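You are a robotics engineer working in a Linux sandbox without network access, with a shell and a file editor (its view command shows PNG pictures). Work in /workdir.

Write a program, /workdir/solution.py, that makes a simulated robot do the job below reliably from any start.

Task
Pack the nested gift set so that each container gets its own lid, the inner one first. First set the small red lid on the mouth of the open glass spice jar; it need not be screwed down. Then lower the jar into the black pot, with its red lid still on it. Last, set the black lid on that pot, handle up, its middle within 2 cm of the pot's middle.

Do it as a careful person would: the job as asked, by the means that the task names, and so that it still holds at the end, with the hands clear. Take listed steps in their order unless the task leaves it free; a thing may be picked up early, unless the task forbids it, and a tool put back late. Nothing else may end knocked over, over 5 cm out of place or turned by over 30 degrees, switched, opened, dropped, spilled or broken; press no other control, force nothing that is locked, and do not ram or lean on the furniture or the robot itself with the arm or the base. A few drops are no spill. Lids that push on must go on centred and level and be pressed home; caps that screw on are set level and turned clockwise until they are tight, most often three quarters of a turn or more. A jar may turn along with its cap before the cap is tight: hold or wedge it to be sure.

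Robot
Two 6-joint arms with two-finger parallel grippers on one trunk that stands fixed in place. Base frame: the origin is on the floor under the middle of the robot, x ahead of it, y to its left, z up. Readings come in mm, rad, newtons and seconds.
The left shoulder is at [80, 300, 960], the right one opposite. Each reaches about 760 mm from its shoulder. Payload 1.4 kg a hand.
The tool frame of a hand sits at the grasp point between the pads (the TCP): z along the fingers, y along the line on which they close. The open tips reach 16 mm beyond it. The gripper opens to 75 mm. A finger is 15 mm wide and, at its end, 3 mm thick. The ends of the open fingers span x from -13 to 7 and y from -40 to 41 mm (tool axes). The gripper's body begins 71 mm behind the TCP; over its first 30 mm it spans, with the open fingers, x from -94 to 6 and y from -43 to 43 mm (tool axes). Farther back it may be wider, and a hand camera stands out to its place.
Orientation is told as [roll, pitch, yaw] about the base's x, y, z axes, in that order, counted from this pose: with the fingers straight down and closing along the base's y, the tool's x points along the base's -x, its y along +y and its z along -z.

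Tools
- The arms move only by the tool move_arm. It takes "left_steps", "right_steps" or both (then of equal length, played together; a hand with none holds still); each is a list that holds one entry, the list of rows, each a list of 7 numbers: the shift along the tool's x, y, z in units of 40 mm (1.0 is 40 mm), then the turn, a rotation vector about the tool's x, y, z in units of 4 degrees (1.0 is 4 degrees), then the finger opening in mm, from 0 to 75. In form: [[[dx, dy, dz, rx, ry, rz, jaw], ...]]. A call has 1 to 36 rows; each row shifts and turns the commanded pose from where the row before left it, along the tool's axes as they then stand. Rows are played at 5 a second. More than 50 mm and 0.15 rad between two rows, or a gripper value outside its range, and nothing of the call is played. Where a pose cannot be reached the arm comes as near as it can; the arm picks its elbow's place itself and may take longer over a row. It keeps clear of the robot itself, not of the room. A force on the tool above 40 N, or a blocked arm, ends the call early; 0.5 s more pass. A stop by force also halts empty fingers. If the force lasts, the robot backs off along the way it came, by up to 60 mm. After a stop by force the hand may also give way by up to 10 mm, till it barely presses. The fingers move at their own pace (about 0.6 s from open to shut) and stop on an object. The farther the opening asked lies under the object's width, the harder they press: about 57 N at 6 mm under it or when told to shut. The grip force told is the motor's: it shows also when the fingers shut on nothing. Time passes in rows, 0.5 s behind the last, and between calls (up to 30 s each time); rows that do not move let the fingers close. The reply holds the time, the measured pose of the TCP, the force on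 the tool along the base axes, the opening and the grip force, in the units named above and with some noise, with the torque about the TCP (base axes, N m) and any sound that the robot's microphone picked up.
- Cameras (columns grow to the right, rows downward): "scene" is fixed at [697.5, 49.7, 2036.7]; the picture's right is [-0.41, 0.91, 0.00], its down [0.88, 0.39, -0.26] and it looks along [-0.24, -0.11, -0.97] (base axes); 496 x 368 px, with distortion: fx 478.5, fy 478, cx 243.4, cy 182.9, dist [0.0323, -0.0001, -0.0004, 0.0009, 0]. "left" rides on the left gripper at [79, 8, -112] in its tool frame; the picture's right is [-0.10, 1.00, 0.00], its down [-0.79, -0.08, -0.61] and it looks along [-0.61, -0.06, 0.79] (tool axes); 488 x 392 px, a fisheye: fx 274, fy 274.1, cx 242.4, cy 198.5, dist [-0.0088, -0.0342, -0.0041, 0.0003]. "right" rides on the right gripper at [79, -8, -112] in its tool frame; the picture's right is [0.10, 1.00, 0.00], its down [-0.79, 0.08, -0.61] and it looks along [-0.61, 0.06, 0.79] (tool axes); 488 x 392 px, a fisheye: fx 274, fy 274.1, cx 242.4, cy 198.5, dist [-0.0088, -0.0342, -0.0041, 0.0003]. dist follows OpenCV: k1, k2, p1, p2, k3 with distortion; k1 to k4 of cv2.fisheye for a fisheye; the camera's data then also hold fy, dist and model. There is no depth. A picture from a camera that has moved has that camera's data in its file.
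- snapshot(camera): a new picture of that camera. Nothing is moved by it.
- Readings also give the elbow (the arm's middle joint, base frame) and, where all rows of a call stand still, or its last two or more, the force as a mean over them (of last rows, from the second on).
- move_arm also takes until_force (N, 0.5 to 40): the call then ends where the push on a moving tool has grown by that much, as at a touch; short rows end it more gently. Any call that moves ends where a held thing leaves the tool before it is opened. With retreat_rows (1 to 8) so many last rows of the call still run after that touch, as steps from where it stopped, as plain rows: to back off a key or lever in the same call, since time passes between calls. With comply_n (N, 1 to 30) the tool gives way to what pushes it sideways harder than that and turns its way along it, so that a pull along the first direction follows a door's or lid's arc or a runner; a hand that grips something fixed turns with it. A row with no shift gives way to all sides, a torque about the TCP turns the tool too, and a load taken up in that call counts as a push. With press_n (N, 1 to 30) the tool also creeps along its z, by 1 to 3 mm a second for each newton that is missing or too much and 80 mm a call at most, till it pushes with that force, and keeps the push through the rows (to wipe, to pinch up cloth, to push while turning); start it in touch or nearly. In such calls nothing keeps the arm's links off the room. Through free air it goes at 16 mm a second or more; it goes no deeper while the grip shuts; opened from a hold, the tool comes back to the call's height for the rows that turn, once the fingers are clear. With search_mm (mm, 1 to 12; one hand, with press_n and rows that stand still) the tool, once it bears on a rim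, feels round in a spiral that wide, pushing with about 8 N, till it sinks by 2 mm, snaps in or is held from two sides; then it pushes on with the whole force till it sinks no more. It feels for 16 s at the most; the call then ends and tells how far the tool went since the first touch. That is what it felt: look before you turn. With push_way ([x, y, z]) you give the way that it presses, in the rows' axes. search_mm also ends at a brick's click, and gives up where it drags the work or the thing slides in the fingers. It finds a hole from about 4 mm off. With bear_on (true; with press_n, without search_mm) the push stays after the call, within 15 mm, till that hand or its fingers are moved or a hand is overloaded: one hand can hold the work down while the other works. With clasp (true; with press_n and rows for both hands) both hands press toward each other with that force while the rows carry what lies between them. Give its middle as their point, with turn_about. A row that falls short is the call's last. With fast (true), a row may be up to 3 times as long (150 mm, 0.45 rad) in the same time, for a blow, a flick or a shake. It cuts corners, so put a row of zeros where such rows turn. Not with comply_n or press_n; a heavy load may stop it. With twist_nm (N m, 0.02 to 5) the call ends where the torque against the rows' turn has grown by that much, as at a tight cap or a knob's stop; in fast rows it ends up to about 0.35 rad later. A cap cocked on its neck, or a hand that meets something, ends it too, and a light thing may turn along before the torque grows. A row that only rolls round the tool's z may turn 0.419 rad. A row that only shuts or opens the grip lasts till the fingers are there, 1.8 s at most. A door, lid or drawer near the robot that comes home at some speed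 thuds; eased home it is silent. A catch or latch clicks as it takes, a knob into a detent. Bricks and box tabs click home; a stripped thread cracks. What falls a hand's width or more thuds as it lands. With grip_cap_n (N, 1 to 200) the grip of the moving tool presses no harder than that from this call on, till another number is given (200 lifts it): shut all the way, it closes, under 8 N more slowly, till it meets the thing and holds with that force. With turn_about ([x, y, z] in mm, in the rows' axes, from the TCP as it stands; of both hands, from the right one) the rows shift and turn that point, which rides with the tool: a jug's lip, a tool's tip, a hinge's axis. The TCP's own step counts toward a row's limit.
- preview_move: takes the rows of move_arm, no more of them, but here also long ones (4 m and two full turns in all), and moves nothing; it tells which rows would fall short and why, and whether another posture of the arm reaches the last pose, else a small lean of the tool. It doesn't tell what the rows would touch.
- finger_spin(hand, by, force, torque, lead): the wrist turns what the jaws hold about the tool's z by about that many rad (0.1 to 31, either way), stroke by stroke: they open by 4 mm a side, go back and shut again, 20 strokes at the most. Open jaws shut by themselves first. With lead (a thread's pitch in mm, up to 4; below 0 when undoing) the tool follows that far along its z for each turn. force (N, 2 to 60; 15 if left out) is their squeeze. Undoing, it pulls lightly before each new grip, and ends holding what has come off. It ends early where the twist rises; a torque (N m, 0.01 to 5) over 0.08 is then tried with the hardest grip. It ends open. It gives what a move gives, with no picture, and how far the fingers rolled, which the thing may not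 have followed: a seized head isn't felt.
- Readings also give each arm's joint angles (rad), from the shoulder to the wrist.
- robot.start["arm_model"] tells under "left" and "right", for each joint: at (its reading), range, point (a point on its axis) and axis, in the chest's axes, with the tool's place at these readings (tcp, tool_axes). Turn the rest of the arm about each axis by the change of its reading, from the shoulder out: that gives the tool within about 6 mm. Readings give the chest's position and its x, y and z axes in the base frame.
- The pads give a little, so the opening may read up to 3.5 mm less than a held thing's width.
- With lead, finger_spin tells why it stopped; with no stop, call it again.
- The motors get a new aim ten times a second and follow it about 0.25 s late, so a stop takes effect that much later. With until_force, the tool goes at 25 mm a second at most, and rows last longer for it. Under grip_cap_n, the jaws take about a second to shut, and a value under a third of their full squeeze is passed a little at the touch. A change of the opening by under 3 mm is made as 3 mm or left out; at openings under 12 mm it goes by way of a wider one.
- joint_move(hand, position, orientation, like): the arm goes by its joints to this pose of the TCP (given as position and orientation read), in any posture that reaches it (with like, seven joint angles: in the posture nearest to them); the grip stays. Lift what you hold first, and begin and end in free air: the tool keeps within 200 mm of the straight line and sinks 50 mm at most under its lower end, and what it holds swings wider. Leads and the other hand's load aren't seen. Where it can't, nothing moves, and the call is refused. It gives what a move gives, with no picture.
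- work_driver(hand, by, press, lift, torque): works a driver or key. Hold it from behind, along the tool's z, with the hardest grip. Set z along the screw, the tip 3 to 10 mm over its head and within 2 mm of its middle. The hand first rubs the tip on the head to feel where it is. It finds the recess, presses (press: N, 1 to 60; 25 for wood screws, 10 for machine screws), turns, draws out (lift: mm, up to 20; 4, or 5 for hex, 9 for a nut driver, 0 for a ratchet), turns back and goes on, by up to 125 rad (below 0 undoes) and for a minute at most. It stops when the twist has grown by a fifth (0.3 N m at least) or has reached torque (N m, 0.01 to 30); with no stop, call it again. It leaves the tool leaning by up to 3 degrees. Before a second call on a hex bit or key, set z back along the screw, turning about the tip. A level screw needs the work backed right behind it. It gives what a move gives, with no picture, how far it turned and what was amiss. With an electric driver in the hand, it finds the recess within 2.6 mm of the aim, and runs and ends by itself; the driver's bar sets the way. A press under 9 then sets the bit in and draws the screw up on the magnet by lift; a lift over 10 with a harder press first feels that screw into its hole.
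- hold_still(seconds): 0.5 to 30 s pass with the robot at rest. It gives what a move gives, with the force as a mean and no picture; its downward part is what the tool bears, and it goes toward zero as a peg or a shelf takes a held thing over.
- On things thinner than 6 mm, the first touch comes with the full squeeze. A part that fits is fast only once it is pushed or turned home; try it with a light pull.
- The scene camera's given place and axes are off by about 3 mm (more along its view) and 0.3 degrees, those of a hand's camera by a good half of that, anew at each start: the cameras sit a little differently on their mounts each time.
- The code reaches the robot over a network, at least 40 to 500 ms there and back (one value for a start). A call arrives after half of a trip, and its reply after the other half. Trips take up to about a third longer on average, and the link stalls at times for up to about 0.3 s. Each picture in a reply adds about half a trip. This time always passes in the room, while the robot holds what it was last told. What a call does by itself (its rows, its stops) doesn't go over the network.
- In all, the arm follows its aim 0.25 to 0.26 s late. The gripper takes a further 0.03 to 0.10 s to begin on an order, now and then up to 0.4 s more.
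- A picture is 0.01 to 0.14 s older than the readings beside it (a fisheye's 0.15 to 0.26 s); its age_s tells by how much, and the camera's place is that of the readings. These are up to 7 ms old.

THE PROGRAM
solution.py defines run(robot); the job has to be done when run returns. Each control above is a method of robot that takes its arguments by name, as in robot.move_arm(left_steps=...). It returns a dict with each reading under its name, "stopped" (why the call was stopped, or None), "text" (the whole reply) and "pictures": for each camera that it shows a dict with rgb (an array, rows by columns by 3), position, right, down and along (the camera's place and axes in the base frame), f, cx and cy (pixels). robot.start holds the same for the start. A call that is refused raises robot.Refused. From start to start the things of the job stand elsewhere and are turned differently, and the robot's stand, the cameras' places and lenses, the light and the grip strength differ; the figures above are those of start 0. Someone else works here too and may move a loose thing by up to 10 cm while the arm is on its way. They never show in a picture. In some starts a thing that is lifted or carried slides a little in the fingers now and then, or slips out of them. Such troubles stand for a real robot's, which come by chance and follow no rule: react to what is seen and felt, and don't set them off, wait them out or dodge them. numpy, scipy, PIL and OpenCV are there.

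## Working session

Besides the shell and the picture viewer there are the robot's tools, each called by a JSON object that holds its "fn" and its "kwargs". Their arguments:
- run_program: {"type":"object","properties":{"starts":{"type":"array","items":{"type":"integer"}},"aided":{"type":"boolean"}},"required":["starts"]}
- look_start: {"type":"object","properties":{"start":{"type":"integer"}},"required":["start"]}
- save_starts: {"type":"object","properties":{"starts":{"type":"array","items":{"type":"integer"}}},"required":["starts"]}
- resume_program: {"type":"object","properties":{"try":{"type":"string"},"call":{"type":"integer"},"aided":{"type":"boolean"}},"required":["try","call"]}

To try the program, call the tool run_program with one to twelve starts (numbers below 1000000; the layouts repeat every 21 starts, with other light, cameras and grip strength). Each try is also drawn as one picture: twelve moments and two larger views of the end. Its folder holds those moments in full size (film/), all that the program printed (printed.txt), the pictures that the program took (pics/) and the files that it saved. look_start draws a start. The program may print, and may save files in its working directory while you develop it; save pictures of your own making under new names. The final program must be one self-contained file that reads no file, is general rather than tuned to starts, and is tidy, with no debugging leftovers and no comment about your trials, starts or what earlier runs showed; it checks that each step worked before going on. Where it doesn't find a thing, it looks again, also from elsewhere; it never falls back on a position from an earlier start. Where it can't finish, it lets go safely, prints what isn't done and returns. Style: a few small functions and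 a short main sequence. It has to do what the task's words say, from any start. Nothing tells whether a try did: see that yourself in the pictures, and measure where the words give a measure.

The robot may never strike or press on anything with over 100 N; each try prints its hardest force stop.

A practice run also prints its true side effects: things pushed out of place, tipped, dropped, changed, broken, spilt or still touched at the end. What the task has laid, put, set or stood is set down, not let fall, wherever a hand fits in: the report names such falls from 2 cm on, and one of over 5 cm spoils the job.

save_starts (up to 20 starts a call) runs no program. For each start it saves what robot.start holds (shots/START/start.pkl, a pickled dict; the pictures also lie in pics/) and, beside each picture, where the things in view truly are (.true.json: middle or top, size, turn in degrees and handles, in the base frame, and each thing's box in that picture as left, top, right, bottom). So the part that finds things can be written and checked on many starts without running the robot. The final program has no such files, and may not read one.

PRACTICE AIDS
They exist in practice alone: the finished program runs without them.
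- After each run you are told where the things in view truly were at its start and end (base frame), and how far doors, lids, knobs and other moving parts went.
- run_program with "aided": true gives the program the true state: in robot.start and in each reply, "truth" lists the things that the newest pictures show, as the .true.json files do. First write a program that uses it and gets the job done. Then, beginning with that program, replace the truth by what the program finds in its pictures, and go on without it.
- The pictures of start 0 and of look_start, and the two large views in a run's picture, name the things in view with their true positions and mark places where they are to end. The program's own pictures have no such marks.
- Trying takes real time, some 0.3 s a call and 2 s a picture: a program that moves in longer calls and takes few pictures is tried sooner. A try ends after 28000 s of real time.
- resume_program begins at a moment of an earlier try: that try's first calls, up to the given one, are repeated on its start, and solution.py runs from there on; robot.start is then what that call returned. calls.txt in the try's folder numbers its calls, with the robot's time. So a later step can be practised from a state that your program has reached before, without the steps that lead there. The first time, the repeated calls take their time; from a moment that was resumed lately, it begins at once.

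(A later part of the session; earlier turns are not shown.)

{"fn": "run_program", "kwargs": {"starts": [219,135], "aided": true}}

```text
start 219: the program ran to its end; ended at 166 s after 118 calls; force stops 0; side effects: black pot lid is still touched; picture: runs/043_start219/film.png
truly, at the start (base frame, mm): lid middle [510.0, -270.0, 923.0], turned -90.0 degrees; paprika jar middle [605.0, -333.0, 964.0], turned 151.0 degrees; black pot middle [563.0, -70.0, 983.0], turned -167.0 degrees; black pot lid middle [549.0, 270.0, 949.0], turned -158.0 degrees
truly, at the end (base frame, mm): lid middle [510.0, -270.0, 923.0], turned -90.0 degrees; paprika jar middle [605.0, -333.0, 964.0], turned 151.0 degrees; black pot middle [563.0, -70.0, 983.0], turned -167.0 degrees; black pot lid middle [565.0, 268.0, 1048.0], turned 176.0 degrees; serving platter middle [750.0, 605.0, 928.0], turned 0.0 degrees

start 135: the program ran to its end; ended at 122 s after 116 calls; force stops 0; side effects: black pot lid is still touched; picture: runs/043_start135/film.png
truly, at the start (base frame, mm): lid middle [510.0, -270.0, 923.0], turned -90.0 degrees; paprika jar middle [605.0, -333.0, 964.0], turned 151.0 degrees; black pot middle [563.0, -70.0, 983.0], turned -167.0 degrees; black pot lid middle [549.0, 270.0, 949.0], turned -158.0 degrees
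truly, at the end (base frame, mm): lid middle [510.0, -270.0, 923.0], turned -90.0 degrees; paprika jar middle [605.0, -333.0, 964.0], turned 151.0 degrees; black pot middle [563.0, -70.0, 983.0], turned -167.0 degrees; black pot lid middle [567.0, 268.0, 1066.0], turned 178.0 degrees; serving platter middle [750.0, 605.0, 928.0], turned 0.0 degrees
```

```bash
cd /workdir; ls runs | tail -8; sed -n '/mode wrist20/,$p' runs/043_start219/notes.txt | grep -E "mode|ask|q-read|STOP" | head -150
```

```text
041_start219
041_start224
041_start227
041_start75
042_start135
042_start219
043_start135
043_start219
[57] mode wrist20
[58]    ask [ -20.3  -21.6 -110.8] 45.87 152.79
[59]        q-read [ -19.3  -22.6 -106.8] 45.03 149.83
[59]    ask [ -19.3  -22.6 -126.8] 49.89 169.83
[60]        q-read [ -20.3  -22.6 -109.8] 46.32 153.82
[60]    ask [ -20.3  -22.6 -129.8] 51.18 173.81
[61]        q-read [ -20.3  -22.6 -120.8] 48.68 162.83
[61]    ask [ -20.3  -22.6 -140.8] 53.55 182.83
[62]        q-read [ -20.3  -22.6 -111.8] 47.52 157.79
[62]    ask [ -20.3  -22.6 -131.8] 52.38 177.79
[63]        q-read [ -22.3  -24.6 -113.8] 48.85 159.79
[63]    ask [ -22.3  -24.6 -133.8] 53.71 179.79
[64]        q-read [ -22.3  -22.6 -123.8] 51.15 169.82
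[64] mode wrist35
[65]    ask [ -22.3  -24.6 -121.8] 50.16 167.89
[66]        q-read [ -22.3  -22.6 -113.8] 48.19 158.96
[66]    ask [ -22.3  -22.6 -148.8] 56.70 193.95
[67]        q-read [ -22.3  -22.6 -108.8] 47.68 154.84
[67]    ask [ -22.3  -22.6 -143.8] 56.19 189.84
[68]        q-read [ -22.3  -22.6 -120.8] 50.92 165.79
[68]    ask [ -22.3  -22.6 -155.8] 59.44 200.79
[69]        q-read [ -22.3  -22.6 -122.8] 51.54 169.76
[69]    ask [ -22.3  -22.6 -157.8] 60.07 204.75
[70]        q-read [ -22.3  -24.6 -117.8] 50.50 164.69
[70]    ask [ -22.3  -24.6 -152.8] 59.02 199.68
[71] STOP stopped in row 1 (left hand): the arm was blocked; the commanded pose is now the measured one clock: 102.8 | left_position: [547.9, 268.3, 1078.0] | left_orientation: [0.019, -1.267, -0.038] | left_contact_force: [1.0, 0.1, -2.7] | left_ft_torque: [-0.03, -0.15, 0.02] | left_gripper_width: 11.5 | left_gripper_force: 58.3 | left_joint angles: [0.086, 0.01, 0.0, 1.929, -0.065, 1.634, 0.014] | left_elbow: [83.
[71] mode until20
[72]    ask [ -38.3  -40.6 -108.8] 62.00 187.85
[73]        q-read [ -38.3  -31.6 -106.8] 57.71 177.80
[73]    ask [ -38.3  -31.6 -126.8] 62.53 197.80
[74]        q-read [ -38.3  -31.6 -118.8] 60.18 186.82
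[74]    ask [ -38.3  -31.6 -138.8] 65.00 206.82
[75]        q-read [ -38.3  -31.6 -115.8] 59.41 183.82
[75]    ask [ -38.3  -31.6 -135.8] 64.24 203.82
[76]        q-read [ -38.3  -29.6 -116.8] 59.21 183.80
[76]    ask [ -38.3  -29.6 -136.8] 64.04 203.80
[77]        q-read [ -38.3  -29.6 -115.8] 59.28 183.82
[77]    ask [ -38.3  -29.6 -135.8] 64.12 203.82
[78]        q-read [ -38.3  -29.6 -117.8] 59.90 186.74
[78] mode until35
[79]    ask [ -38.3  -29.6 -128.8] 61.10 195.83
[80]        q-read [ -36.3  -29.6 -108.8] 56.42 174.79
[80]    ask [ -36.3  -29.6 -143.8] 64.87 209.79
[81]        q-read [ -38.3  -28.6 -106.8] 55.84 171.79
[81]    ask [ -38.3  -28.6 -141.8] 64.29 206.79
[82]        q-read [ -36.3  -28.6 -118.8] 58.97 183.77
[82]    ask [ -36.3  -28.6 -153.8] 67.46 218.77
[83]        q-read [ -38.3  -28.6 -122.8] 60.16 187.80
[83]    ask [ -38.3  -28.6 -157.8] 68.65 222.80
[84]        q-read [ -36.3  -28.6 -115.8] 58.80 182.72
[84]    ask [ -36.3  -28.6 -150.8] 67.29 217.72
[85]        q-read [ -38.3  -28.6 -125.8] 61.82 190.68
[85] mode comply35
[86]    ask [ -36.3  -28.6 -125.8] 59.33 190.85
[87]        q-read [ -36.3  -28.6 -108.8] 55.08 171.79
[87]    ask [ -36.3  -28.6 -143.8] 63.52 206.79
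[88]        q-read [ -36.3  -28.6 -111.8] 56.29 174.82
[88]    ask [ -36.3  -28.6 -146.8] 64.75 209.82
[89]        q-read [ -36.3  -28.6 -115.8] 57.84 180.76
[89]    ask [ -36.3  -28.6 -150.8] 66.32 215.75
[90] STOP stopped in row 1 (left hand): the arm was blocked; the commanded pose is now the measured one clock: 128.8 | left_position: [542.3, 267.6, 1059.4] | left_orientation: [0.026, -1.197, -0.051] | left_contact_force: [0.0, 0.1, -2.1] | left_ft_torque: [-0.03, -0.07, 0.0] | left_gripper_width: 11.5 | left_gripper_force: 58.2 | left_joint angles: [0.086, 0.024, 0.0, 1.93, -0.01, 1.63, 0.012] | left_elbow: [86.0, 
[90] mode fast35
[91]    ask [ -46.3  -40.6 -125.8] 70.18 213.81
[92]        q-read [ -39.3  -33.6 -104.8] 58.55 178.83
[92]    ask [ -39.3  -33.6 -139.8] 66.98 213.83
[93]        q-read [ -39.3  -33.6 -109.8] 60.08 183.80
[93]    ask [ -39.3  -33.6 -144.8] 68.53 218.80
[94]        q-read [ -39.3  -33.6 -111.8] 60.70 185.72
[94]    ask [ -39.3  -33.6 -146.8] 69.17 220.72
[95]        q-read [ -39.3  -33.6 -110.8] 60.47 181.72
[95]    ask [ -39.3  -33.6 -145.8] 68.95 216.71
[96]        q-read [ -39.3  -33.6 -108.8] 60.67 182.69
[96]    ask [ -39.3  -33.6 -143.8] 69.15 217.69
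[97]        q-read [ -39.3  -31.6 -129.8] 65.56 201.70
[97] mode shoulder20
[98]    ask [-59.3 -31.6 -86.8] 62.30 178.84
[99]        q-read [-39.3 -31.6 -92.8] 54.16 162.81
[99]    ask [-59.3 -31.6 -92.8] 63.05 182.81
[100]        q-read [-39.3 -29.6 -97.8] 54.87 167.81
[100]    ask [-59.3 -29.6 -97.8] 63.73 187.81
[101]        q-read [-38.3 -28.6 -97.8] 54.41 166.81
[101]    ask [-58.3 -28.6 -97.8] 63.25 186.81
[102]        q-read [-37.3 -28.6 -99.8] 53.36 163.82
[102] mode shoulder40
[103]    ask [-57.3 -31.6 -95.8] 62.81 185.79
[104]        q-read [-41.3 -29.6 -97.8] 55.72 169.81
[104]    ask [-81.3 -29.6 -97.8] 73.70 209.81
[105]        q-read [-36.3 -28.6 -99.8] 52.60 162.78
[105]    ask [-76.3 -28.6 -99.8] 70.43 202.77
[106]        q-read [ -36.3  -26.6 -100.8] 51.89 161.74
[106]    ask [ -76.3  -26.6 -100.8] 69.75 201.74
[107]        q-read [ -37.3  -24.6 -102.8] 51.93 163.76
[107] mode elbow30
[108]    ask [-26.3 -61.6 -99.8] 64.22 185.82
[109]        q-read [ -26.3  -33.6 -100.8] 50.97 159.81
[109]    ask [ -26.3  -63.6 -100.8] 65.64 189.81
[110]        q-read [ -26.3  -35.6 -100.8] 52.59 161.81
[110]    ask [ -26.3  -65.6 -100.8] 67.26 191.81
[111]        q-read [ -26.3  -30.6 -104.8] 51.37 159.77
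[111]    ask [ -26.3  -60.6 -104.8] 66.03 189.77
[112]        q-read [ -26.3  -41.6 -102.8] 56.40 169.80
[112] mode wrist60
[113]    ask [ -24.3  -17.6 -160.8] 58.57 205.85
[114]        q-read [ -26.3  -19.6 -108.8] 46.66 152.80
[114]    ask [ -26.3  -19.6 -168.8] 61.24 212.79
[115]        q-read [ -24.3  -19.6 -114.8] 48.62 158.72
[115]    ask [ -24.3  -19.6 -174.8] 63.23 218.71
[116]        q-read [ -26.3  -21.6 -123.8] 51.47 169.65
[116]    ask [ -26.3  -21.6 -183.8] 66.09 229.65
[117]        q-read [ -24.3  -21.6 -133.8] 54.72 179.56
[117]    ask [ -24.3  -21.6 -193.8] 69.36 239.55
[118] STOP stopped in row 1 (left hand): the arm was blocked; the commanded pose is now the measured one clock: 165.7 | left_position: [556.9, 266.8, 1092.7] | left_orientation: [0.012, -1.344, -0.035] | left_contact_force: [-0.5, 0.0, -1.6] | left_ft_torque: [-0.02, -0.16, 0.02] | left_gripper_width: 11.5 | left_gripper_force: 57.7 | left_joint angles: [0.086, 0.016, 0.0, 1.932, -0.15, 1.632, 0.012] | left_elbow: [84
```

```bash
cd /workdir; cat dev/t_block.py; cat dev/rec.py
```

```text
_play = Hand.play
def play2(self, poses, step, **o):
    try:
        _play(self, poses, step, **o)
    finally:
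        if self.side == "left" and self.load:
            c = poses[-1]
            note("    cmd-read", c[0] - self.read[0], float(np.linalg.norm(c[0] - self.read[0])), np.degrees(turn_between(self.read[1], c[1])),
                 "joints", 1000 * np.linalg.solve(self.forward(self.joints)[2], np.r_[c[0] - self.read[0], 200 * turn_between(self.read[1], c[1])]))
Hand.play = play2
def sync(robot, hand, p, R):
    r = robot.joint_move(hand=hand.side, position=p.tolist(), orientation=Rot.from_matrix(R @ FINGERS_DOWN).as_euler("xyz").tolist(),
                         like=np.insert(hand.joints, 2, 0).tolist())
    note("joint_move", r["stopped"], r["text"][:200].replace("\n", " | "), r["text"][-200:].replace("\n", " | "))
    hand.take(r); hand.command = p, R
    note("    cmd-read", p - hand.read[0], np.degrees(turn_between(hand.read[1], R)))
def _run(robot):
    cell = Cell(robot)
    hand = cell.left
    for k in range(3):
        try:
            cell.stand_back()
            note("lookout", hand.command[0] - hand.read[0], np.degrees(turn_between(hand.read[1], hand.command[1])))
            views = cell.views = cell.look("scene", "left", "right")
            cell.scene = views[0]
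            pot = cell.seek(views, POT, GRID, 1.0)
            cell.seek(views, BLACK_LID, GRID[apart(GRID, pot) > 140], 1.2)
            heading = cell.left.bearing(cell.places[POT])
            tilt = hand.least_tilt(cell.places[POT] + UP * (POT_SEAT + BLACK_LID.grip_height + 25), 35, heading)
            along = handle_heading(cell.views, cell.places[BLACK_LID])
            pick(cell, hand, BLACK_LID, *choose_aim(cell, hand, BLACK_LID, tilt, along))
            break
        except Trouble:
            pass
    origin = hand.hold.origin
    Hand.play = _play
    lift(hand, 110, hand.bearing(origin))
    hand.move(hand.aim[:3], 74, hand.aim[4], 10.0)
    q0 = hand.inverse(hand.aim[:3], hand.aimed_axes)
    q0 = q0 + hand.lag + hand.SAG * hand.forward(q0)[2][2]
    W = np.array([0, 0, 0, 1.0, 0, 0])
    S = np.array([0, 1.0, 0, 0, 0, 0]); E = np.array([0, 0, 1.0, 0, 0, 0])
    for mode, d, opts in (("wrist20", 0.02 * W, {}), ("wrist35", 0.035 * W, {}), ("until20", 0.02 * W, dict(until_force=39)), ("until35", 0.035 * W, dict(until_force=39)),
                          ("comply35", 0.035 * W, dict(comply_n=30)), ("fast35", 0.035 * W, dict(fast=True)),
                          ("shoulder20", 0.02 * S, {}), ("shoulder40", 0.04 * S, {}), ("elbow30", 0.03 * E, {}), ("wrist60", 0.06 * W, {})):
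        note("mode", mode)
        q = q0 + 0.10 * W + 0.02 * S
        sync(robot, hand, *hand.forward(q)[:2])
        try:
            for i in range(6 if d[3] else 4):
                q = q - d
                before, r0 = hand.joints, hand.read
                c = hand.forward(q)
                note("   ask", (1000 * (q - before))[1:4], float(np.linalg.norm(c[0] - r0[0])), float(np.linalg.norm(turn_between(r0[1], c[1])) * 1000))
                hand.play([c[:2]], 45.0, **opts)
                note("       q-read", (1000 * (q - hand.joints))[1:4], float(np.linalg.norm(c[0] - hand.read[0])), float(np.linalg.norm(turn_between(hand.read[1], c[1])) * 1000))
        except Trouble:
            pass


import pickle, traceback, time
LOG, NOTES, TRUTH = [], [], {}
np.set_printoptions(precision=1, suppress=True, linewidth=200)
class _N(dict):
    def __missing__(self, k): return "lid"
TN = _N({RED_LID: "lid", JAR: "paprika jar", POT: "black pot", BLACK_LID: "black pot lid"})
class Recorder:
    def __init__(self, robot):
        self._r = robot; self.start = robot.start; self.Refused = robot.Refused
        TRUTH.update({t["name"]: t for t in robot.start.get("truth", [])})
        if len(robot.start.get("pictures", {})) < 3:
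            self.start = {**robot.start, "pictures": {c: robot.snapshot(camera=c)["pictures"][c] for c in ("scene", "left", "right")}}
        LOG.append(("start", self.start))
    def __getattr__(self, name):
        f = getattr(self._r, name)
        def call(**kw):
            rep = f(**kw)
            LOG.append(("snap" if name == "snapshot" else name, rep))
            TRUTH.update({t["name"]: dict(t, _call=len(LOG) - 1) for t in rep.get("truth", [])})
            for s in ("left", "right"):
                if name == "move_arm" and s + "_steps" in kw and kw[s + "_steps"][0][-1][6] == 0 and rep[s + "_gripper_force"] < 2: note("RELAXED", s, rep[s + "_gripper_width"], rep[s + "_gripper_force"])
            if rep.get("stopped") or "out of reach" in rep.get("text", ""): note("STOP", rep["stopped"], rep["text"][:300].replace("\n", " | "))
            return rep
        return call
def note(*a):
    NOTES.append(f"[{len(LOG)-1}] " + " ".join(f"{x:.2f}" if isinstance(x, float) else str(x) for x in a))
def tplace(thing):
    t = TRUTH.get(TN[thing])
    return None if t is None else np.array(t["centre"])
def wrap(owner, name, after=None, before=None):
    f = owner[name] if isinstance(owner, dict) else getattr(owner, name)
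    def g(*a, **k):
        if before: before(*a, **k)
        r = f(*a, **k)
        if after: after(r, *a, **k)
        return r
    g.__name__ = name
    owner.__setitem__(name, g) if isinstance(owner, dict) else setattr(owner, name, g)
G = globals(); FITS = []
def _fit(r, views, thing, place, axes=np.eye(3), **k):
    t = tplace(thing) if TRUTH.get(TN[thing], {}).get('_call', -9) >= len(LOG) - 3 else None
    FITS.append((len(LOG) - 1, thing.name, [(v.call, v.p, v.R) for v in views], place, axes, k, r, TRUTH.get(TN[thing])))
    note("  fit", thing.name, len(views), r[0], "moved", r[0] - place, "lean", np.degrees(r[1][:2, 2]), "q", r[2], *(["| err", r[0] + r[1][:, 2] * {RED_LID: 9, JAR: 50, POT: 69, BLACK_LID: 35}.get(thing, 0) - t, "tilt", TRUTH[TN[thing]]["tilt"]] if t is not None else []))
wrap(G, "fit", _fit)
wrap(View, "__init__", lambda r, v, pic: setattr(v, "call", len(LOG) - 1))
_lk = {}
def _like(r, view, thing, spots): _lk.setdefault(thing, []).append(r)
wrap(G, "likeness", _like)
def _find(r, cell, views, thing, spots, needed, **k):
    s = np.array(_lk.pop(thing)); t = s.sum(0); i = t.argmax(); far = np.linalg.norm(spots - spots[i], axis=1) > 45
    note("  find", thing.name, r, (s[:, i] * 100).astype(int), "next", float(t[far].max()) if far.any() else 0)
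wrap(Cell, "find", _find, lambda *a, **k: _lk.clear())
def _reg0(h, view, scene): h._p0 = h.pose(); h._b0 = h.bias
wrap(Hand, "register", lambda r, h, v, s: note("  look", h.side, "MISS" if h.bias is h._b0 else "", h.pose()[0] - h._p0[0], np.degrees(turn_between(h._p0[1], h.pose()[1]))), _reg0)
def _st(tag):
    return lambda r, h, p, *a, **k: note(" ", tag, h.side, np.array(p), np.array(a[:2]), "miss", h.pose()[0] - p, np.degrees(turn_between(h.aimed_axes, h.pose()[1])), "tilt", float(np.degrees(np.arccos(-h.aimed_axes[2, 2]))), "lag", h.lag * 1000, "" if r is None else float(r))
wrap(Hand, "settle", _st("settle")); wrap(Hand, "sink", _st("sink"))
wrap(Hand, "grip", lambda r, h, j, *a: note("  grip", h.side, float(j), "->", h.width))
wrap(G, "measure_hold", lambda r, h, *a: note("  hold", h._h0.offset, "->", h.hold.offset, float(h._h0.tilt), "->", float(h.hold.tilt), "w", h.width), lambda h, *a: setattr(h, "_h0", h.hold))
wrap(G, "choose_aim", lambda r, c, h, th, *a, **k: note("  aim", th.name, np.array(r), "bearing", float(h.bearing(c.places[th])), a, TRUTH.get(TN[th], {}).get("yaw")))
for _n in ("fetch_jar", "raise_jar", "cap_jar", "draw_pot", "return_pot", "pack_jar", "cover_pot", "next_step"):
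    wrap(G, _n, before=lambda *a, _n=_n: note("==", _n))
wrap(G, "let_go", before=lambda c, h: h.jaw == 0 and note("== let_go", h.side))
wrap(Trouble, "__init__", before=lambda s, *a: note("TROUBLE", *a))
_run = run
def run(robot):
    t0 = time.process_time()
    try:
        _run(Recorder(robot))
    except Exception:
        note(traceback.format_exc()); raise
    finally:
        note("cpu", time.process_time() - t0)
        pickle.dump((LOG, FITS), open("log.pkl", "wb"))
        open("notes.txt", "w").write("\n".join(NOTES) + "\n")
wrap(Hand, "park", lambda r, h, *a: note("  park", h.side, h.command[0] - h.read[0], np.degrees(turn_between(h.read[1], h.command[1]))))
```

```bash
cd /workdir; sed -n 1,450p dev/main.py
```

```text
"""Pack the gift set: the red lid on the spice jar, the jar in the pot, the black lid on the pot.

Lengths are in mm. A thing's place is the middle of its bottom. A hand's aim is the position of
its TCP, its tilt (fingers forward of straight down) and its heading, both in degrees.
"""
from collections import namedtuple
from contextlib import suppress

import cv2
import numpy as np
from scipy.ndimage import map_coordinates
from scipy.optimize import least_squares
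from scipy.spatial.transform import Rotation as Rot

COUNTER = 914.0
CLEAR = COUNTER + 225                           # an empty hand travels at this height
LOW, HIGH = 16.0, 163.0                         # a thing is carried this high: just off the counter, or over the pot
LID_SEAT, LID_DEPTH = 88.0, 12.0                # the red lid's height on the jar, and how far it sinks over the neck
POT_FLOOR, POT_SEAT = 6.0, 132.0                # the jar's height in the pot, and the black lid's on it
UP = np.array([0.0, 0.0, 1.0])
CAMERA_CORNER = np.array([94.0, 0.0, -110.0])   # in the tool's frame
FINGERS_DOWN = np.diag([-1.0, 1.0, -1.0])
GRID = np.stack(np.meshgrid(np.arange(330, 820, 5.0), np.arange(-600, 600, 5.0), COUNTER), -1).reshape(-1, 3)

# profile: (radius, height) rings; bands: the heights that have the thing's shade; span: its radius with handles;
# it is gripped at grip_height, grip_depth beyond the TCP, and is width wide there; tip: its turn from upright.
Thing = namedtuple("Thing", "name shade profile bands span height width grip_height grip_depth tip",
                   defaults=[(0, 0, 0)])
RED_LID = Thing("the red lid", "red", ((19.2, 0), (19.2, 16.5), (18.2, 17.5)), ((0, 18),), 20, 18, 38, 16, 5)
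JAR = Thing("the jar", "red", ((19.1, 1.7), (21.2, 3.8), (21.0, 73)), ((1, 8), (54, 72)), 22, 106, 42, 70, 8)
POT = Thing("the pot", "dark", ((72, 0), (76, 4), (79.3, 138)), ((0, 138),), 112, 138, 4, 136, 8)
BLACK_LID = Thing("the black lid", "dark", ((79.7, 1.4), (82.1, 19.8), (77.2, 30), (40, 40)), ((0, 33),),
                  83, 70, 12, 62, 3)
# The place of the capped jar on its side is the middle of its lid.
FALLEN_JAR = Thing("the fallen jar", "red", ((21.2, -94), (21, -24), (19.2, 8)), ((-96, -89), (-43, -25), (-9, 9)),
                   97, 22, 38, 0, 6)
GOALS = ("the red lid on the jar", "the jar in the pot", "the black lid on the pot")

# offset: the thing's place in the tool's frame; tilt: the hand's, with the thing upright;
# origin, heading: where and how it was picked up; height: how high it is carried.
Hold = namedtuple("Hold", "thing offset tilt origin heading height")


class Trouble(Exception):
    """A step can't go on from here."""


class Stalled(Trouble):
    """The arm has halted under its load, and may have let it sink a little."""


def turn(vector):
    return cv2.Rodrigues(np.asarray(vector, float))[0]


def turn_between(start, end):
    return cv2.Rodrigues(end @ start.T)[0].ravel()


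def ahead(heading):
    return np.array([np.cos(np.radians(heading)), np.sin(np.radians(heading)), 0])


def tool_axes(tilt, heading):
    return turn(UP * np.radians(heading)) @ turn([0, -np.radians(tilt), 0]) @ FINGERS_DOWN


def tilt_against(axes, tool):
    """The tilt of a tool with these axes, counted from the axis of a thing with those."""
    up = axes[:, 2] @ tool
    return np.degrees(np.arctan2(-up[0], -up[2]))


def apart(a, b):
    return np.linalg.norm((a - b)[..., :2], axis=-1)


def blur(image, sigma):
    return cv2.GaussianBlur(image, (0, 0), sigma)


def sample(image, px):
    return map_coordinates(image, [px[..., 1], px[..., 0]], order=1, mode="nearest")


# ---------------------------------------------------------------- seeing

class View:
    """A picture, its camera, and maps of what is red, dark and bare counter in it."""

    def __init__(self, picture):
        rgb = picture["rgb"].astype(np.float32)
        self.p = np.array(picture["position"], float)
        self.R = Rot.from_matrix(np.array([picture[k] for k in ("right", "down", "along")]).T).as_matrix()
        self.f = np.array([picture["f"], picture.get("fy", picture["f"])])
        self.c = np.array([picture["cx"], picture["cy"]])
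        self.k = np.array(picture.get("dist", np.zeros(5)), float)
        self.fisheye = picture.get("model") == "fisheye"
        self.size = np.array(rgb.shape[1::-1])
        grey, smooth = rgb.mean(2), blur(rgb, 2.5) + 4
        speckled = blur(np.abs(blur(grey, 0.8) - blur(grey, 2.5)), 4) / smooth.mean(2) > 0.035
        warm = np.log(smooth[..., 0] / smooth[..., 2])
        likely = speckled & (warm < 0.7) & (smooth.mean(2) > 70)
        stone = np.median(smooth[likely] if likely.any() else smooth.reshape(-1, 3), axis=0)
        self.red = (rgb / stone) @ np.float32([1.17, -2.0, 0.8])
        self.light = (rgb / stone).mean(2)
        self.dark = np.clip(0.7 - self.light, 0, 0.55)
        tinted = (np.abs(warm - np.log(stone[0] / stone[2])) > 0.3) | (blur(self.red, 1.5) > 0.2)
        other = tinted | (blur(self.light, 2.5) < 0.5)
        other = cv2.morphologyEx(other.astype(np.uint8), cv2.MORPH_OPEN, np.ones((5, 5), np.uint8))
        self.bare = 1 - cv2.dilate(other, np.ones((7, 7), np.uint8)).astype(np.float32)

    def bend(self, a):
        return a * np.polyval([*self.k[::-1], 1], a * a)

    def project(self, points, pose=None):
        p, R = pose or (self.p, self.R)
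        q = (points - p) @ R
        if self.fisheye:
            r = np.hypot(q[..., 0], q[..., 1]) + 1e-9
            a = np.arctan2(r, q[..., 2])
            uv = q[..., :2] * (np.where(a < 1.35, self.bend(a), a) / r)[..., None]
        else:
            uv = q[..., :2] / np.maximum(q[..., 2:], 1.0)
            r2 = np.minimum((uv**2).sum(-1, keepdims=True), 2.0)
            k1, k2, p1, p2, k3 = self.k
            uv = uv * (1 + r2 * (k1 + r2 * (k2 + r2 * k3)) + 2 * (uv @ [p2, p1])[..., None]) + r2 * [p2, p1]
        return uv * self.f + self.c

    def shows(self, px):
        inside = ((px > 1) & (px < self.size - 2)).all(-1)
        return inside & (np.linalg.norm(px - self.c, axis=-1) < 0.92 * self.f[0]) if self.fisheye else inside

    def rays(self, px):
        """The directions in which a fisheye's pixels look."""
        uv = (px - self.c) / self.f
        r = np.linalg.norm(uv, axis=-1, keepdims=True) + 1e-9
        angles = np.linspace(0, 1.35, 200)
        a = np.interp(r, self.bend(angles), angles)
        return np.concatenate([uv * np.sin(a) / r, np.cos(a)], -1) @ self.R.T


def speckle(light, bare, fine):
    g = np.log(np.maximum(light, 0) + 0.15)
    g = (blur(g, fine) - blur(g * bare, 4) / (blur(bare, 4) + 1e-3)) * bare
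    return g / (np.sqrt(blur(g * g, 12)) + 0.02)


def counter_matches(view, scene, reach):
    """Spots of the counter's pattern, as the scene camera places them, and their pixels in a hand's view."""
    w, h = view.size // 2
    px = np.stack(np.meshgrid(np.arange(w), np.arange(h)), -1) * 2 + 0.5
    rays = view.rays(px)
    ground = view.p + rays * (COUNTER - view.p[2]) / np.minimum(rays[..., 2:], -1e-3)
    uv = scene.project(ground)
    known = (sample(scene.bare, uv) * scene.shows(uv) * (rays[..., 2] < -0.2)).astype(np.float32)
    expected = speckle(sample(scene.light, uv), known, 0.7)
    seen = np.pad(speckle(sample(view.light, px), sample(view.bare, px), 1.0), reach)
    found = []
    for y in range(9, h - 9, 7):
        for x in range(14, w - 14, 10):
            patch = np.s_[y - 9:y + 10, x - 14:x + 15]
            if known[patch].mean() < 0.75:
                continue
            window = seen[y - 9:y + 10 + 2 * reach, x - 14:x + 15 + 2 * reach]
            score = cv2.matchTemplate(window, expected[patch], cv2.TM_CCOEFF_NORMED)
            _, best, _, (i, j) = cv2.minMaxLoc(score)
            if best > 0.5 and 0 < min(i, j) and max(i, j) < 2 * reach:
                sides = np.array([[score[j, i - 1], score[j - 1, i]], [score[j, i + 1], score[j + 1, i]]])
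                peak = [i, j] + 0.5 * (sides[0] - sides[1]) / (sides.sum(0) - 2 * best - 1e-6)
                found.append([*ground[y, x], *(px[y, x] + 2 * (peak - reach))])
    return np.reshape(found, (-1, 5))


def consensus(error, slope, spread, tolerance):
    """The largest set of matches that one plausible change of the parameters explains."""
    rng = np.random.default_rng(0)
    best = np.zeros(len(error), bool)
    for _ in range(300):
        three = rng.choice(len(error), 3, replace=False)
        A = slope[three].reshape(6, -1)
        change = spread @ A.T @ np.linalg.solve(A @ spread @ A.T + np.eye(6), -error[three].ravel())
        agree = np.linalg.norm(error + slope @ change, axis=1) < tolerance
        if agree.sum() > best.sum():
            best = agree
    return best


def likeness(view, thing, spots):
    """For each spot, how well the thing's shade fills the outline that it would have there, and ends at it."""
    image = np.clip(view.red / 0.45 if thing.shade == "red" else (blur(view.dark, 1) - 0.1) / 0.25, 0, 1)
    axis, sight = turn(thing.tip)[:, 2], view.p - spots
    side = np.cross(axis, sight) * (sight @ axis + 1e-9)[:, None]
    side /= np.linalg.norm(side, axis=1, keepdims=True)
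    frame = np.stack([np.cross(side, axis), side, np.broadcast_to(axis, side.shape)], 1)
    a, radius = np.radians([-90, -65, -35, 0, 35, 65, 90]), max(thing.profile)[0]
    scores = []
    for low, high in thing.bands:
        gap = 4 + radius / 20
        lift, seen = min(gap, (high - low) / 2.5), []
        for r, lo, hi in ((radius - gap, low + lift, high - lift), (radius + gap, low - lift, high + lift)):
            ring = np.r_[np.c_[r * np.cos(a), r * np.sin(a), lo + 0 * a],
                         np.c_[-r * np.cos(a), r * np.sin(a), hi + 0 * a],
                         [[0, r, (lo + hi) / 2], [0, -r, (lo + hi) / 2]]]
            px = view.project(spots[:, None] + ring @ frame)
            seen.append(sample(image, px))
        scores.append((seen[0] * (1 - seen[1]) * view.shows(px)).mean(1))
    return np.prod(scores, 0) ** (1 / len(scores))


def outline(view, thing, place, axes, n=130):
    """Points of a thing, in its own frame, that lie on its outline in a view, and the outline's normals there."""
    body = np.array([r * ahead(a) + h * UP for r, h in thing.profile for a in range(0, 360, 9)])
    q = place + body @ axes.T - view.p
    middle = q.mean(0) / np.linalg.norm(q.mean(0))
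    side = np.cross(middle, view.R[:, 1] + 0.01)
    flat = q @ np.array([side, np.cross(middle, side)]).T / np.maximum(q @ middle, 1)[:, None]
    hull = cv2.convexHull(flat.astype(np.float32), returnPoints=False)[:, 0]
    hull = np.r_[hull, hull[0]]
    along = np.r_[0, np.cumsum(np.linalg.norm(np.diff(flat[hull], axis=0), axis=1))]
    points = np.stack([np.interp(np.arange(n) * along[-1] / n, along, body[hull, k]) for k in range(3)], 1)
    px = view.project(place + points @ axes.T)
    normals = (np.roll(px, -1, 0) - np.roll(px, 1, 0)) @ [[0, -1], [1, 0]]
    normals *= np.sign(((px - px.mean(0)) * normals).sum()) / (np.linalg.norm(normals, axis=1, keepdims=True) + 1e-9)
    keep = view.shows(px) & np.any([(low <= points[:, 2]) & (points[:, 2] <= high) for low, high in thing.bands], 0)
    return points[keep], normals[keep]


def edges(view, thing, place, axes, reach):
    """Outline points, their normals, the pixels within reach where the thing's shade falls off, and whether it does."""
    points, normals = outline(view, thing, place, axes)
    if not len(points):
        return points, normals, normals, np.zeros(0, bool)
    px, steps = view.project(place + points @ axes.T), np.arange(-reach, reach + 0.01, 0.25)
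    image, rays = getattr(view, thing.shade), px[:, None] + normals[:, None] * steps[:, None]
    fall = sample(image, rays - 1.5 * normals[:, None]) - sample(image, rays + 1.5 * normals[:, None])
    peak = np.maximum(fall - 0.7 * fall.max(1, keepdims=True), 0) + 1e-9
    return points, normals, px + normals * (peak @ steps / peak.sum(1))[:, None], fall.max(1) > 0.1


def fit(views, thing, place, axes, rise=0.3, lean=0.002, reaches=(12, 6, 4, 2.5, 2.5)):
    """Fit a thing's outline to the views; rise (mm) and lean (rad) tell how unsure its height and its axis are.

    Returns its place, its axes and the share of the outline that lies on an edge in the best view."""
    def pose(x):
        return place + x[:3], turn([x[3], x[4], 0]) @ axes

    def miss(x):
        at, R = pose(x)
        return np.concatenate([((view.project(at + points @ R.T) - edge) * normals).sum(1)
                               for view, (points, normals, edge, _) in zip(views, found)])

    x, spread = np.zeros(5), np.array([10, 10, rise, lean, lean])
    for reach in reaches:
        found = [edges(view, thing, *pose(x), reach) for view in views]
        good = np.concatenate([one[3] for one in found])
        if good.sum() < 8:
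            return place, axes, 0.0
        scale = reach / 5
        x = least_squares(lambda x: np.r_[scale * np.arctan(miss(x)[good] / scale), x / spread], x, x_scale=spread).x
    on_edge = np.split(good & (np.abs(miss(x)) < 1.2), np.cumsum([len(one[0]) for one in found])[:-1])
    return *pose(x), max(one.sum() / max(len(one), 20) for one in on_edge)


def handle_heading(views, place):
    """The direction of the black lid's handle, an arch whose two sides show as edges."""
    s, headings = np.linspace(-26, 26, 14), np.arange(0, 180, 3)
    arch = np.array([[np.c_[s, side * y + 0 * s, 69 - s * s / 48] for y in (8, 13)] for side in (-1, 1)])
    points = np.array([place + arch @ turn(UP * np.radians(heading)).T for heading in headings])
    light = np.array([sample(np.log(blur(view.light, 0.7) + 0.05), view.project(points)) for view in views])
    return headings[np.abs(light[:, :, :, 0] - light[:, :, :, 1]).mean((0, 2, 3)).argmax()]


# ---------------------------------------------------------------- moving

class Hand:
    """One arm. Its poses are true ones: the readings plus a bias that each look at the counter refines.

    The bias is six joint offsets, a shift of the base and a shift of the tool. BIAS is how unsure it is at first,
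    DRIFT how much it may change between looks, and SAG how far the joints give under the black lid."""

    JOINTS = [0, 1, 3, 4, 5, 6]
    BIAS = np.array([0.015, 0.015, 0.02, 0.04, 0.04, 0.07, 5, 5, 5, 2, 2, 2])
    DRIFT = np.array([0.001, 0.001, 0.002, 0.004, 0.004, 0.004, 1, 1, 1, 0, 0, 0])
    SAG = np.array([0, 0.5, 0.5, 4, 4, 4]) * 1e-4

    def __init__(self, robot, side):
        self.robot, self.side = robot, side
        model, chest = robot.start["arm_model"][side], np.array(robot.start["chest position"])
        self.home, self.limits, self.axes = (np.array(model[key])[self.JOINTS] for key in ("at", "range", "axis"))
        self.pivots = chest + np.array(model["point"])[self.JOINTS]
        self.limits[2, 0] = 0.42  # the elbow stays bent
        self.tool = chest + model["tcp"], Rot.from_matrix(np.array(model["tool_axes"]).T).as_matrix()
        self.bias, self.spread = np.zeros(12), np.diag(self.BIAS**2)
        self.jaw, self.hold, self.load = 75.0, None, 0.0
        self.take(robot.start)
        self.command = self.read
        self.aim_here()
        camera = View(robot.start["pictures"][side])
        self.mount = (camera.p - self.read[0]) @ self.read[1], self.read[1].T @ camera.R

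    def take(self, reply):
        self.read = (np.array(reply[self.side + "_position"]),
                     Rot.from_euler("xyz", reply[self.side + "_orientation"]).as_matrix() @ FINGERS_DOWN)
        self.joints = np.array(reply[self.side + "_joint angles"])[self.JOINTS]
        self.width = reply[self.side + "_gripper_width"]

    def aim_here(self):
        """Go on from where the tool has got to."""
        p, R = self.pose()
        self.lag, self.aimed_axes = np.zeros(6), R
        self.aim = np.r_[p, tilt_against(np.eye(3), R), np.degrees(np.arctan2(-R[0, 1], R[1, 1]))]

    def forward(self, joints):
        """The tool's position and axes at these joint angles, and their slope."""
        shift, R, pivots, axes = np.zeros(3), np.eye(3), [], []
        for angle, pivot, axis in zip(joints - self.home, self.pivots, self.axes):
            pivots.append(R @ pivot + shift)
            axes.append(R @ axis)
            R = R @ turn(axis * angle)
            shift = pivots[-1] - R @ pivot
        p = R @ self.tool[0] + shift
        return p, R @ self.tool[1], np.hstack([np.cross(axes, p - pivots), 200 * np.array(axes)]).T

    def inverse(self, p, R):
        """The joint readings at which the tool truly has this pose, or None."""
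        goal = p - self.bias[6:9] - R @ self.bias[9:]
        joints = np.array([np.radians(self.bearing(p)), 0.7, 0.9, 0.8, np.pi / 2, 0.0])
        low, high = self.limits.T + [[0.02], [-0.02]]
        low[2] += 0.18
        for _ in range(15):
            at, axes, slope = self.forward(joints + self.bias[:6])
            miss = np.r_[goal - at, 200 * turn_between(axes, R)]
            if np.linalg.norm(miss) < 0.1:
                return joints
            step = np.linalg.solve(slope.T @ slope + 20 * np.eye(6), slope.T @ miss)
            joints = np.clip(joints + np.clip(step, -0.4, 0.4), low, high)
        return None

    def command_for(self, joints):
        """The pose to command for the arm to come to these joint angles under its load."""
        return self.forward(np.clip(joints + self.load * self.SAG * self.forward(joints)[2][2], *self.limits.T))[:2]

    def least_tilt(self, p, tilt, heading):
        """The least tilt, from this one on, at which the arm reaches p; 90 if there is none."""
        if self.inverse(p, tool_axes(tilt, heading)) is not None:
            return tilt
        high = 90.0
        while high - tilt > 0.7:
            middle = (tilt + high) / 2
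            tilt, high = (middle, high) if self.inverse(p, tool_axes(middle, heading)) is None else (tilt, middle)
        return high

    def bearing(self, p):
        return np.degrees(np.arctan2(p[1] - self.pivots[0][1], p[0] - self.pivots[0][0]))

    def distance(self, p):
        return apart(p, self.pivots[0])

    def pose(self, bias=None):
        bias = self.bias if bias is None else bias
        p0, R0, _ = self.forward(self.joints)
        p1, R1, _ = self.forward(self.joints + bias[:6])
        R = R1 @ R0.T @ self.read[1]
        return self.read[0] + p1 - p0 + bias[6:9] + R @ bias[9:], R

    def camera(self, bias=None):
        p, R = self.pose(bias)
        return p + R @ self.mount[0], R @ self.mount[1]

    def register(self, view, scene):
        """Correct the bias by matching the counter's pattern in a view of this hand's, and place the view by it."""
        def error(bias):
            return view.project(found[:, :3], self.camera(bias)) - found[:, 3:]

        bias = before = self.bias
        self.spread = self.spread + np.diag(self.DRIFT**2)
        weight = np.linalg.cholesky(np.linalg.inv(self.spread)).T
        for reach, tolerance in ((26, 4.0), (6, 2.0), (3, 1.3)):
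            view.p, view.R = self.camera(bias)
            found, solved = counter_matches(view, scene, reach), None
            if len(found) < 12:
                continue
            slope = np.stack([(error(bias + d) - error(bias)) / d.sum() for d in np.diag(self.BIAS / 100)], -1)
            agree = consensus(error(bias), slope, self.spread, tolerance)
            if agree.sum() < max(12, 0.3 * len(found)):
                continue
            found = found[agree]
            solved = least_squares(lambda x: np.r_[error(x).ravel(), weight @ (x - before)], bias, x_scale=self.BIAS)
            bias = solved.x
        if solved:
            self.bias, self.spread = bias, np.linalg.inv(solved.jac.T @ solved.jac)
        view.p, view.R = self.camera()

    def play(self, poses, step, **options):
        """Command these poses, in the readings' terms, by rows of at most step mm."""
        rows, (p0, R0) = [], self.command
        for p1, R1 in poses:
            spin = R0.T @ turn_between(R0, R1)
            n = int(max(np.linalg.norm(p1 - p0) / step, np.linalg.norm(spin) / min(0.12, step / 200))) + 1
            for i in range(n):
                shift = (p1 - p0) @ R0 @ turn(spin * i / n)
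                rows.append([*(shift / n / 40).tolist(), *(np.degrees(spin) / n / 4).tolist(), float(self.jaw)])
            p0, R0 = p1, R1
        self.command = p0, R0
        for first in range(0, len(rows), 36):
            try:
                reply = self.robot.move_arm(**{self.side + "_steps": [rows[first:first + 36]]}, **options)
                self.take(reply)
                stop = reply["stopped"] or ("out of reach" if "out of reach" in reply["text"] else None)
            except self.robot.Refused as refusal:
                stop = str(refusal)
            if stop:
                hanging = self.load and ("blocked" in stop or "reach" in stop)
                self.command = self.command_for(self.joints) if hanging else self.read
                self.aim_here()
                raise (Stalled if hanging else Trouble)(f"the {self.side} arm stopped short ({stop})")

    def move(self, p, tilt, heading, step=30.0):
        """Go straight to this aim, tilting more wherever the arm would not reach otherwise."""
        goal, poses = np.r_[p, tilt, heading], []
        for *at, tilt, heading in np.linspace(self.aim, goal, int(np.linalg.norm(goal - self.aim) / 29) + 2)[1:]:
            axes = tool_axes(self.least_tilt(np.array(at), tilt, heading), heading)
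            joints = self.inverse(np.array(at), axes)
            if joints is None:
                raise Trouble(f"the {self.side} arm doesn't reach that far")
            poses.append(self.command_for(joints + self.lag))
        self.aim, self.aimed_axes = goal, axes
        self.play(poses, step)

    def travel(self, p, tilt, heading):
        """Take the empty hand to this aim by a way that is above everything on the counter."""
        self.lag = np.zeros(6)
        if np.linalg.norm(p - self.aim[:3]) > 1:
            self.move(np.r_[self.aim[:2], max(self.aim[2], CLEAR)], *self.aim[3:])
            self.move(np.r_[p[:2], max(p[2], CLEAR)], tilt, heading)
            self.move(p, tilt, heading)

    def park(self, p, tilt, heading):
        """Take the open hand to a lookout. If it rests far from its command there, a stop has shifted the command."""
        self.jaw = 75.0
        self.travel(p, tilt, heading)
        if np.linalg.norm(np.r_[self.command[0] - self.read[0], 200 * turn_between(self.read[1], self.command[1])]) > 9:
            self.command = self.read
            self.move(p, tilt, heading)

    def correct(self, gain):
        """Add a share of what friction and sag leave between the tool and its aim to the commands to come."""
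        at, axes = self.pose()
        miss = np.r_[(self.aim[:3] - at) * gain, 200 * 0.3 * turn_between(axes, self.aimed_axes)]
```

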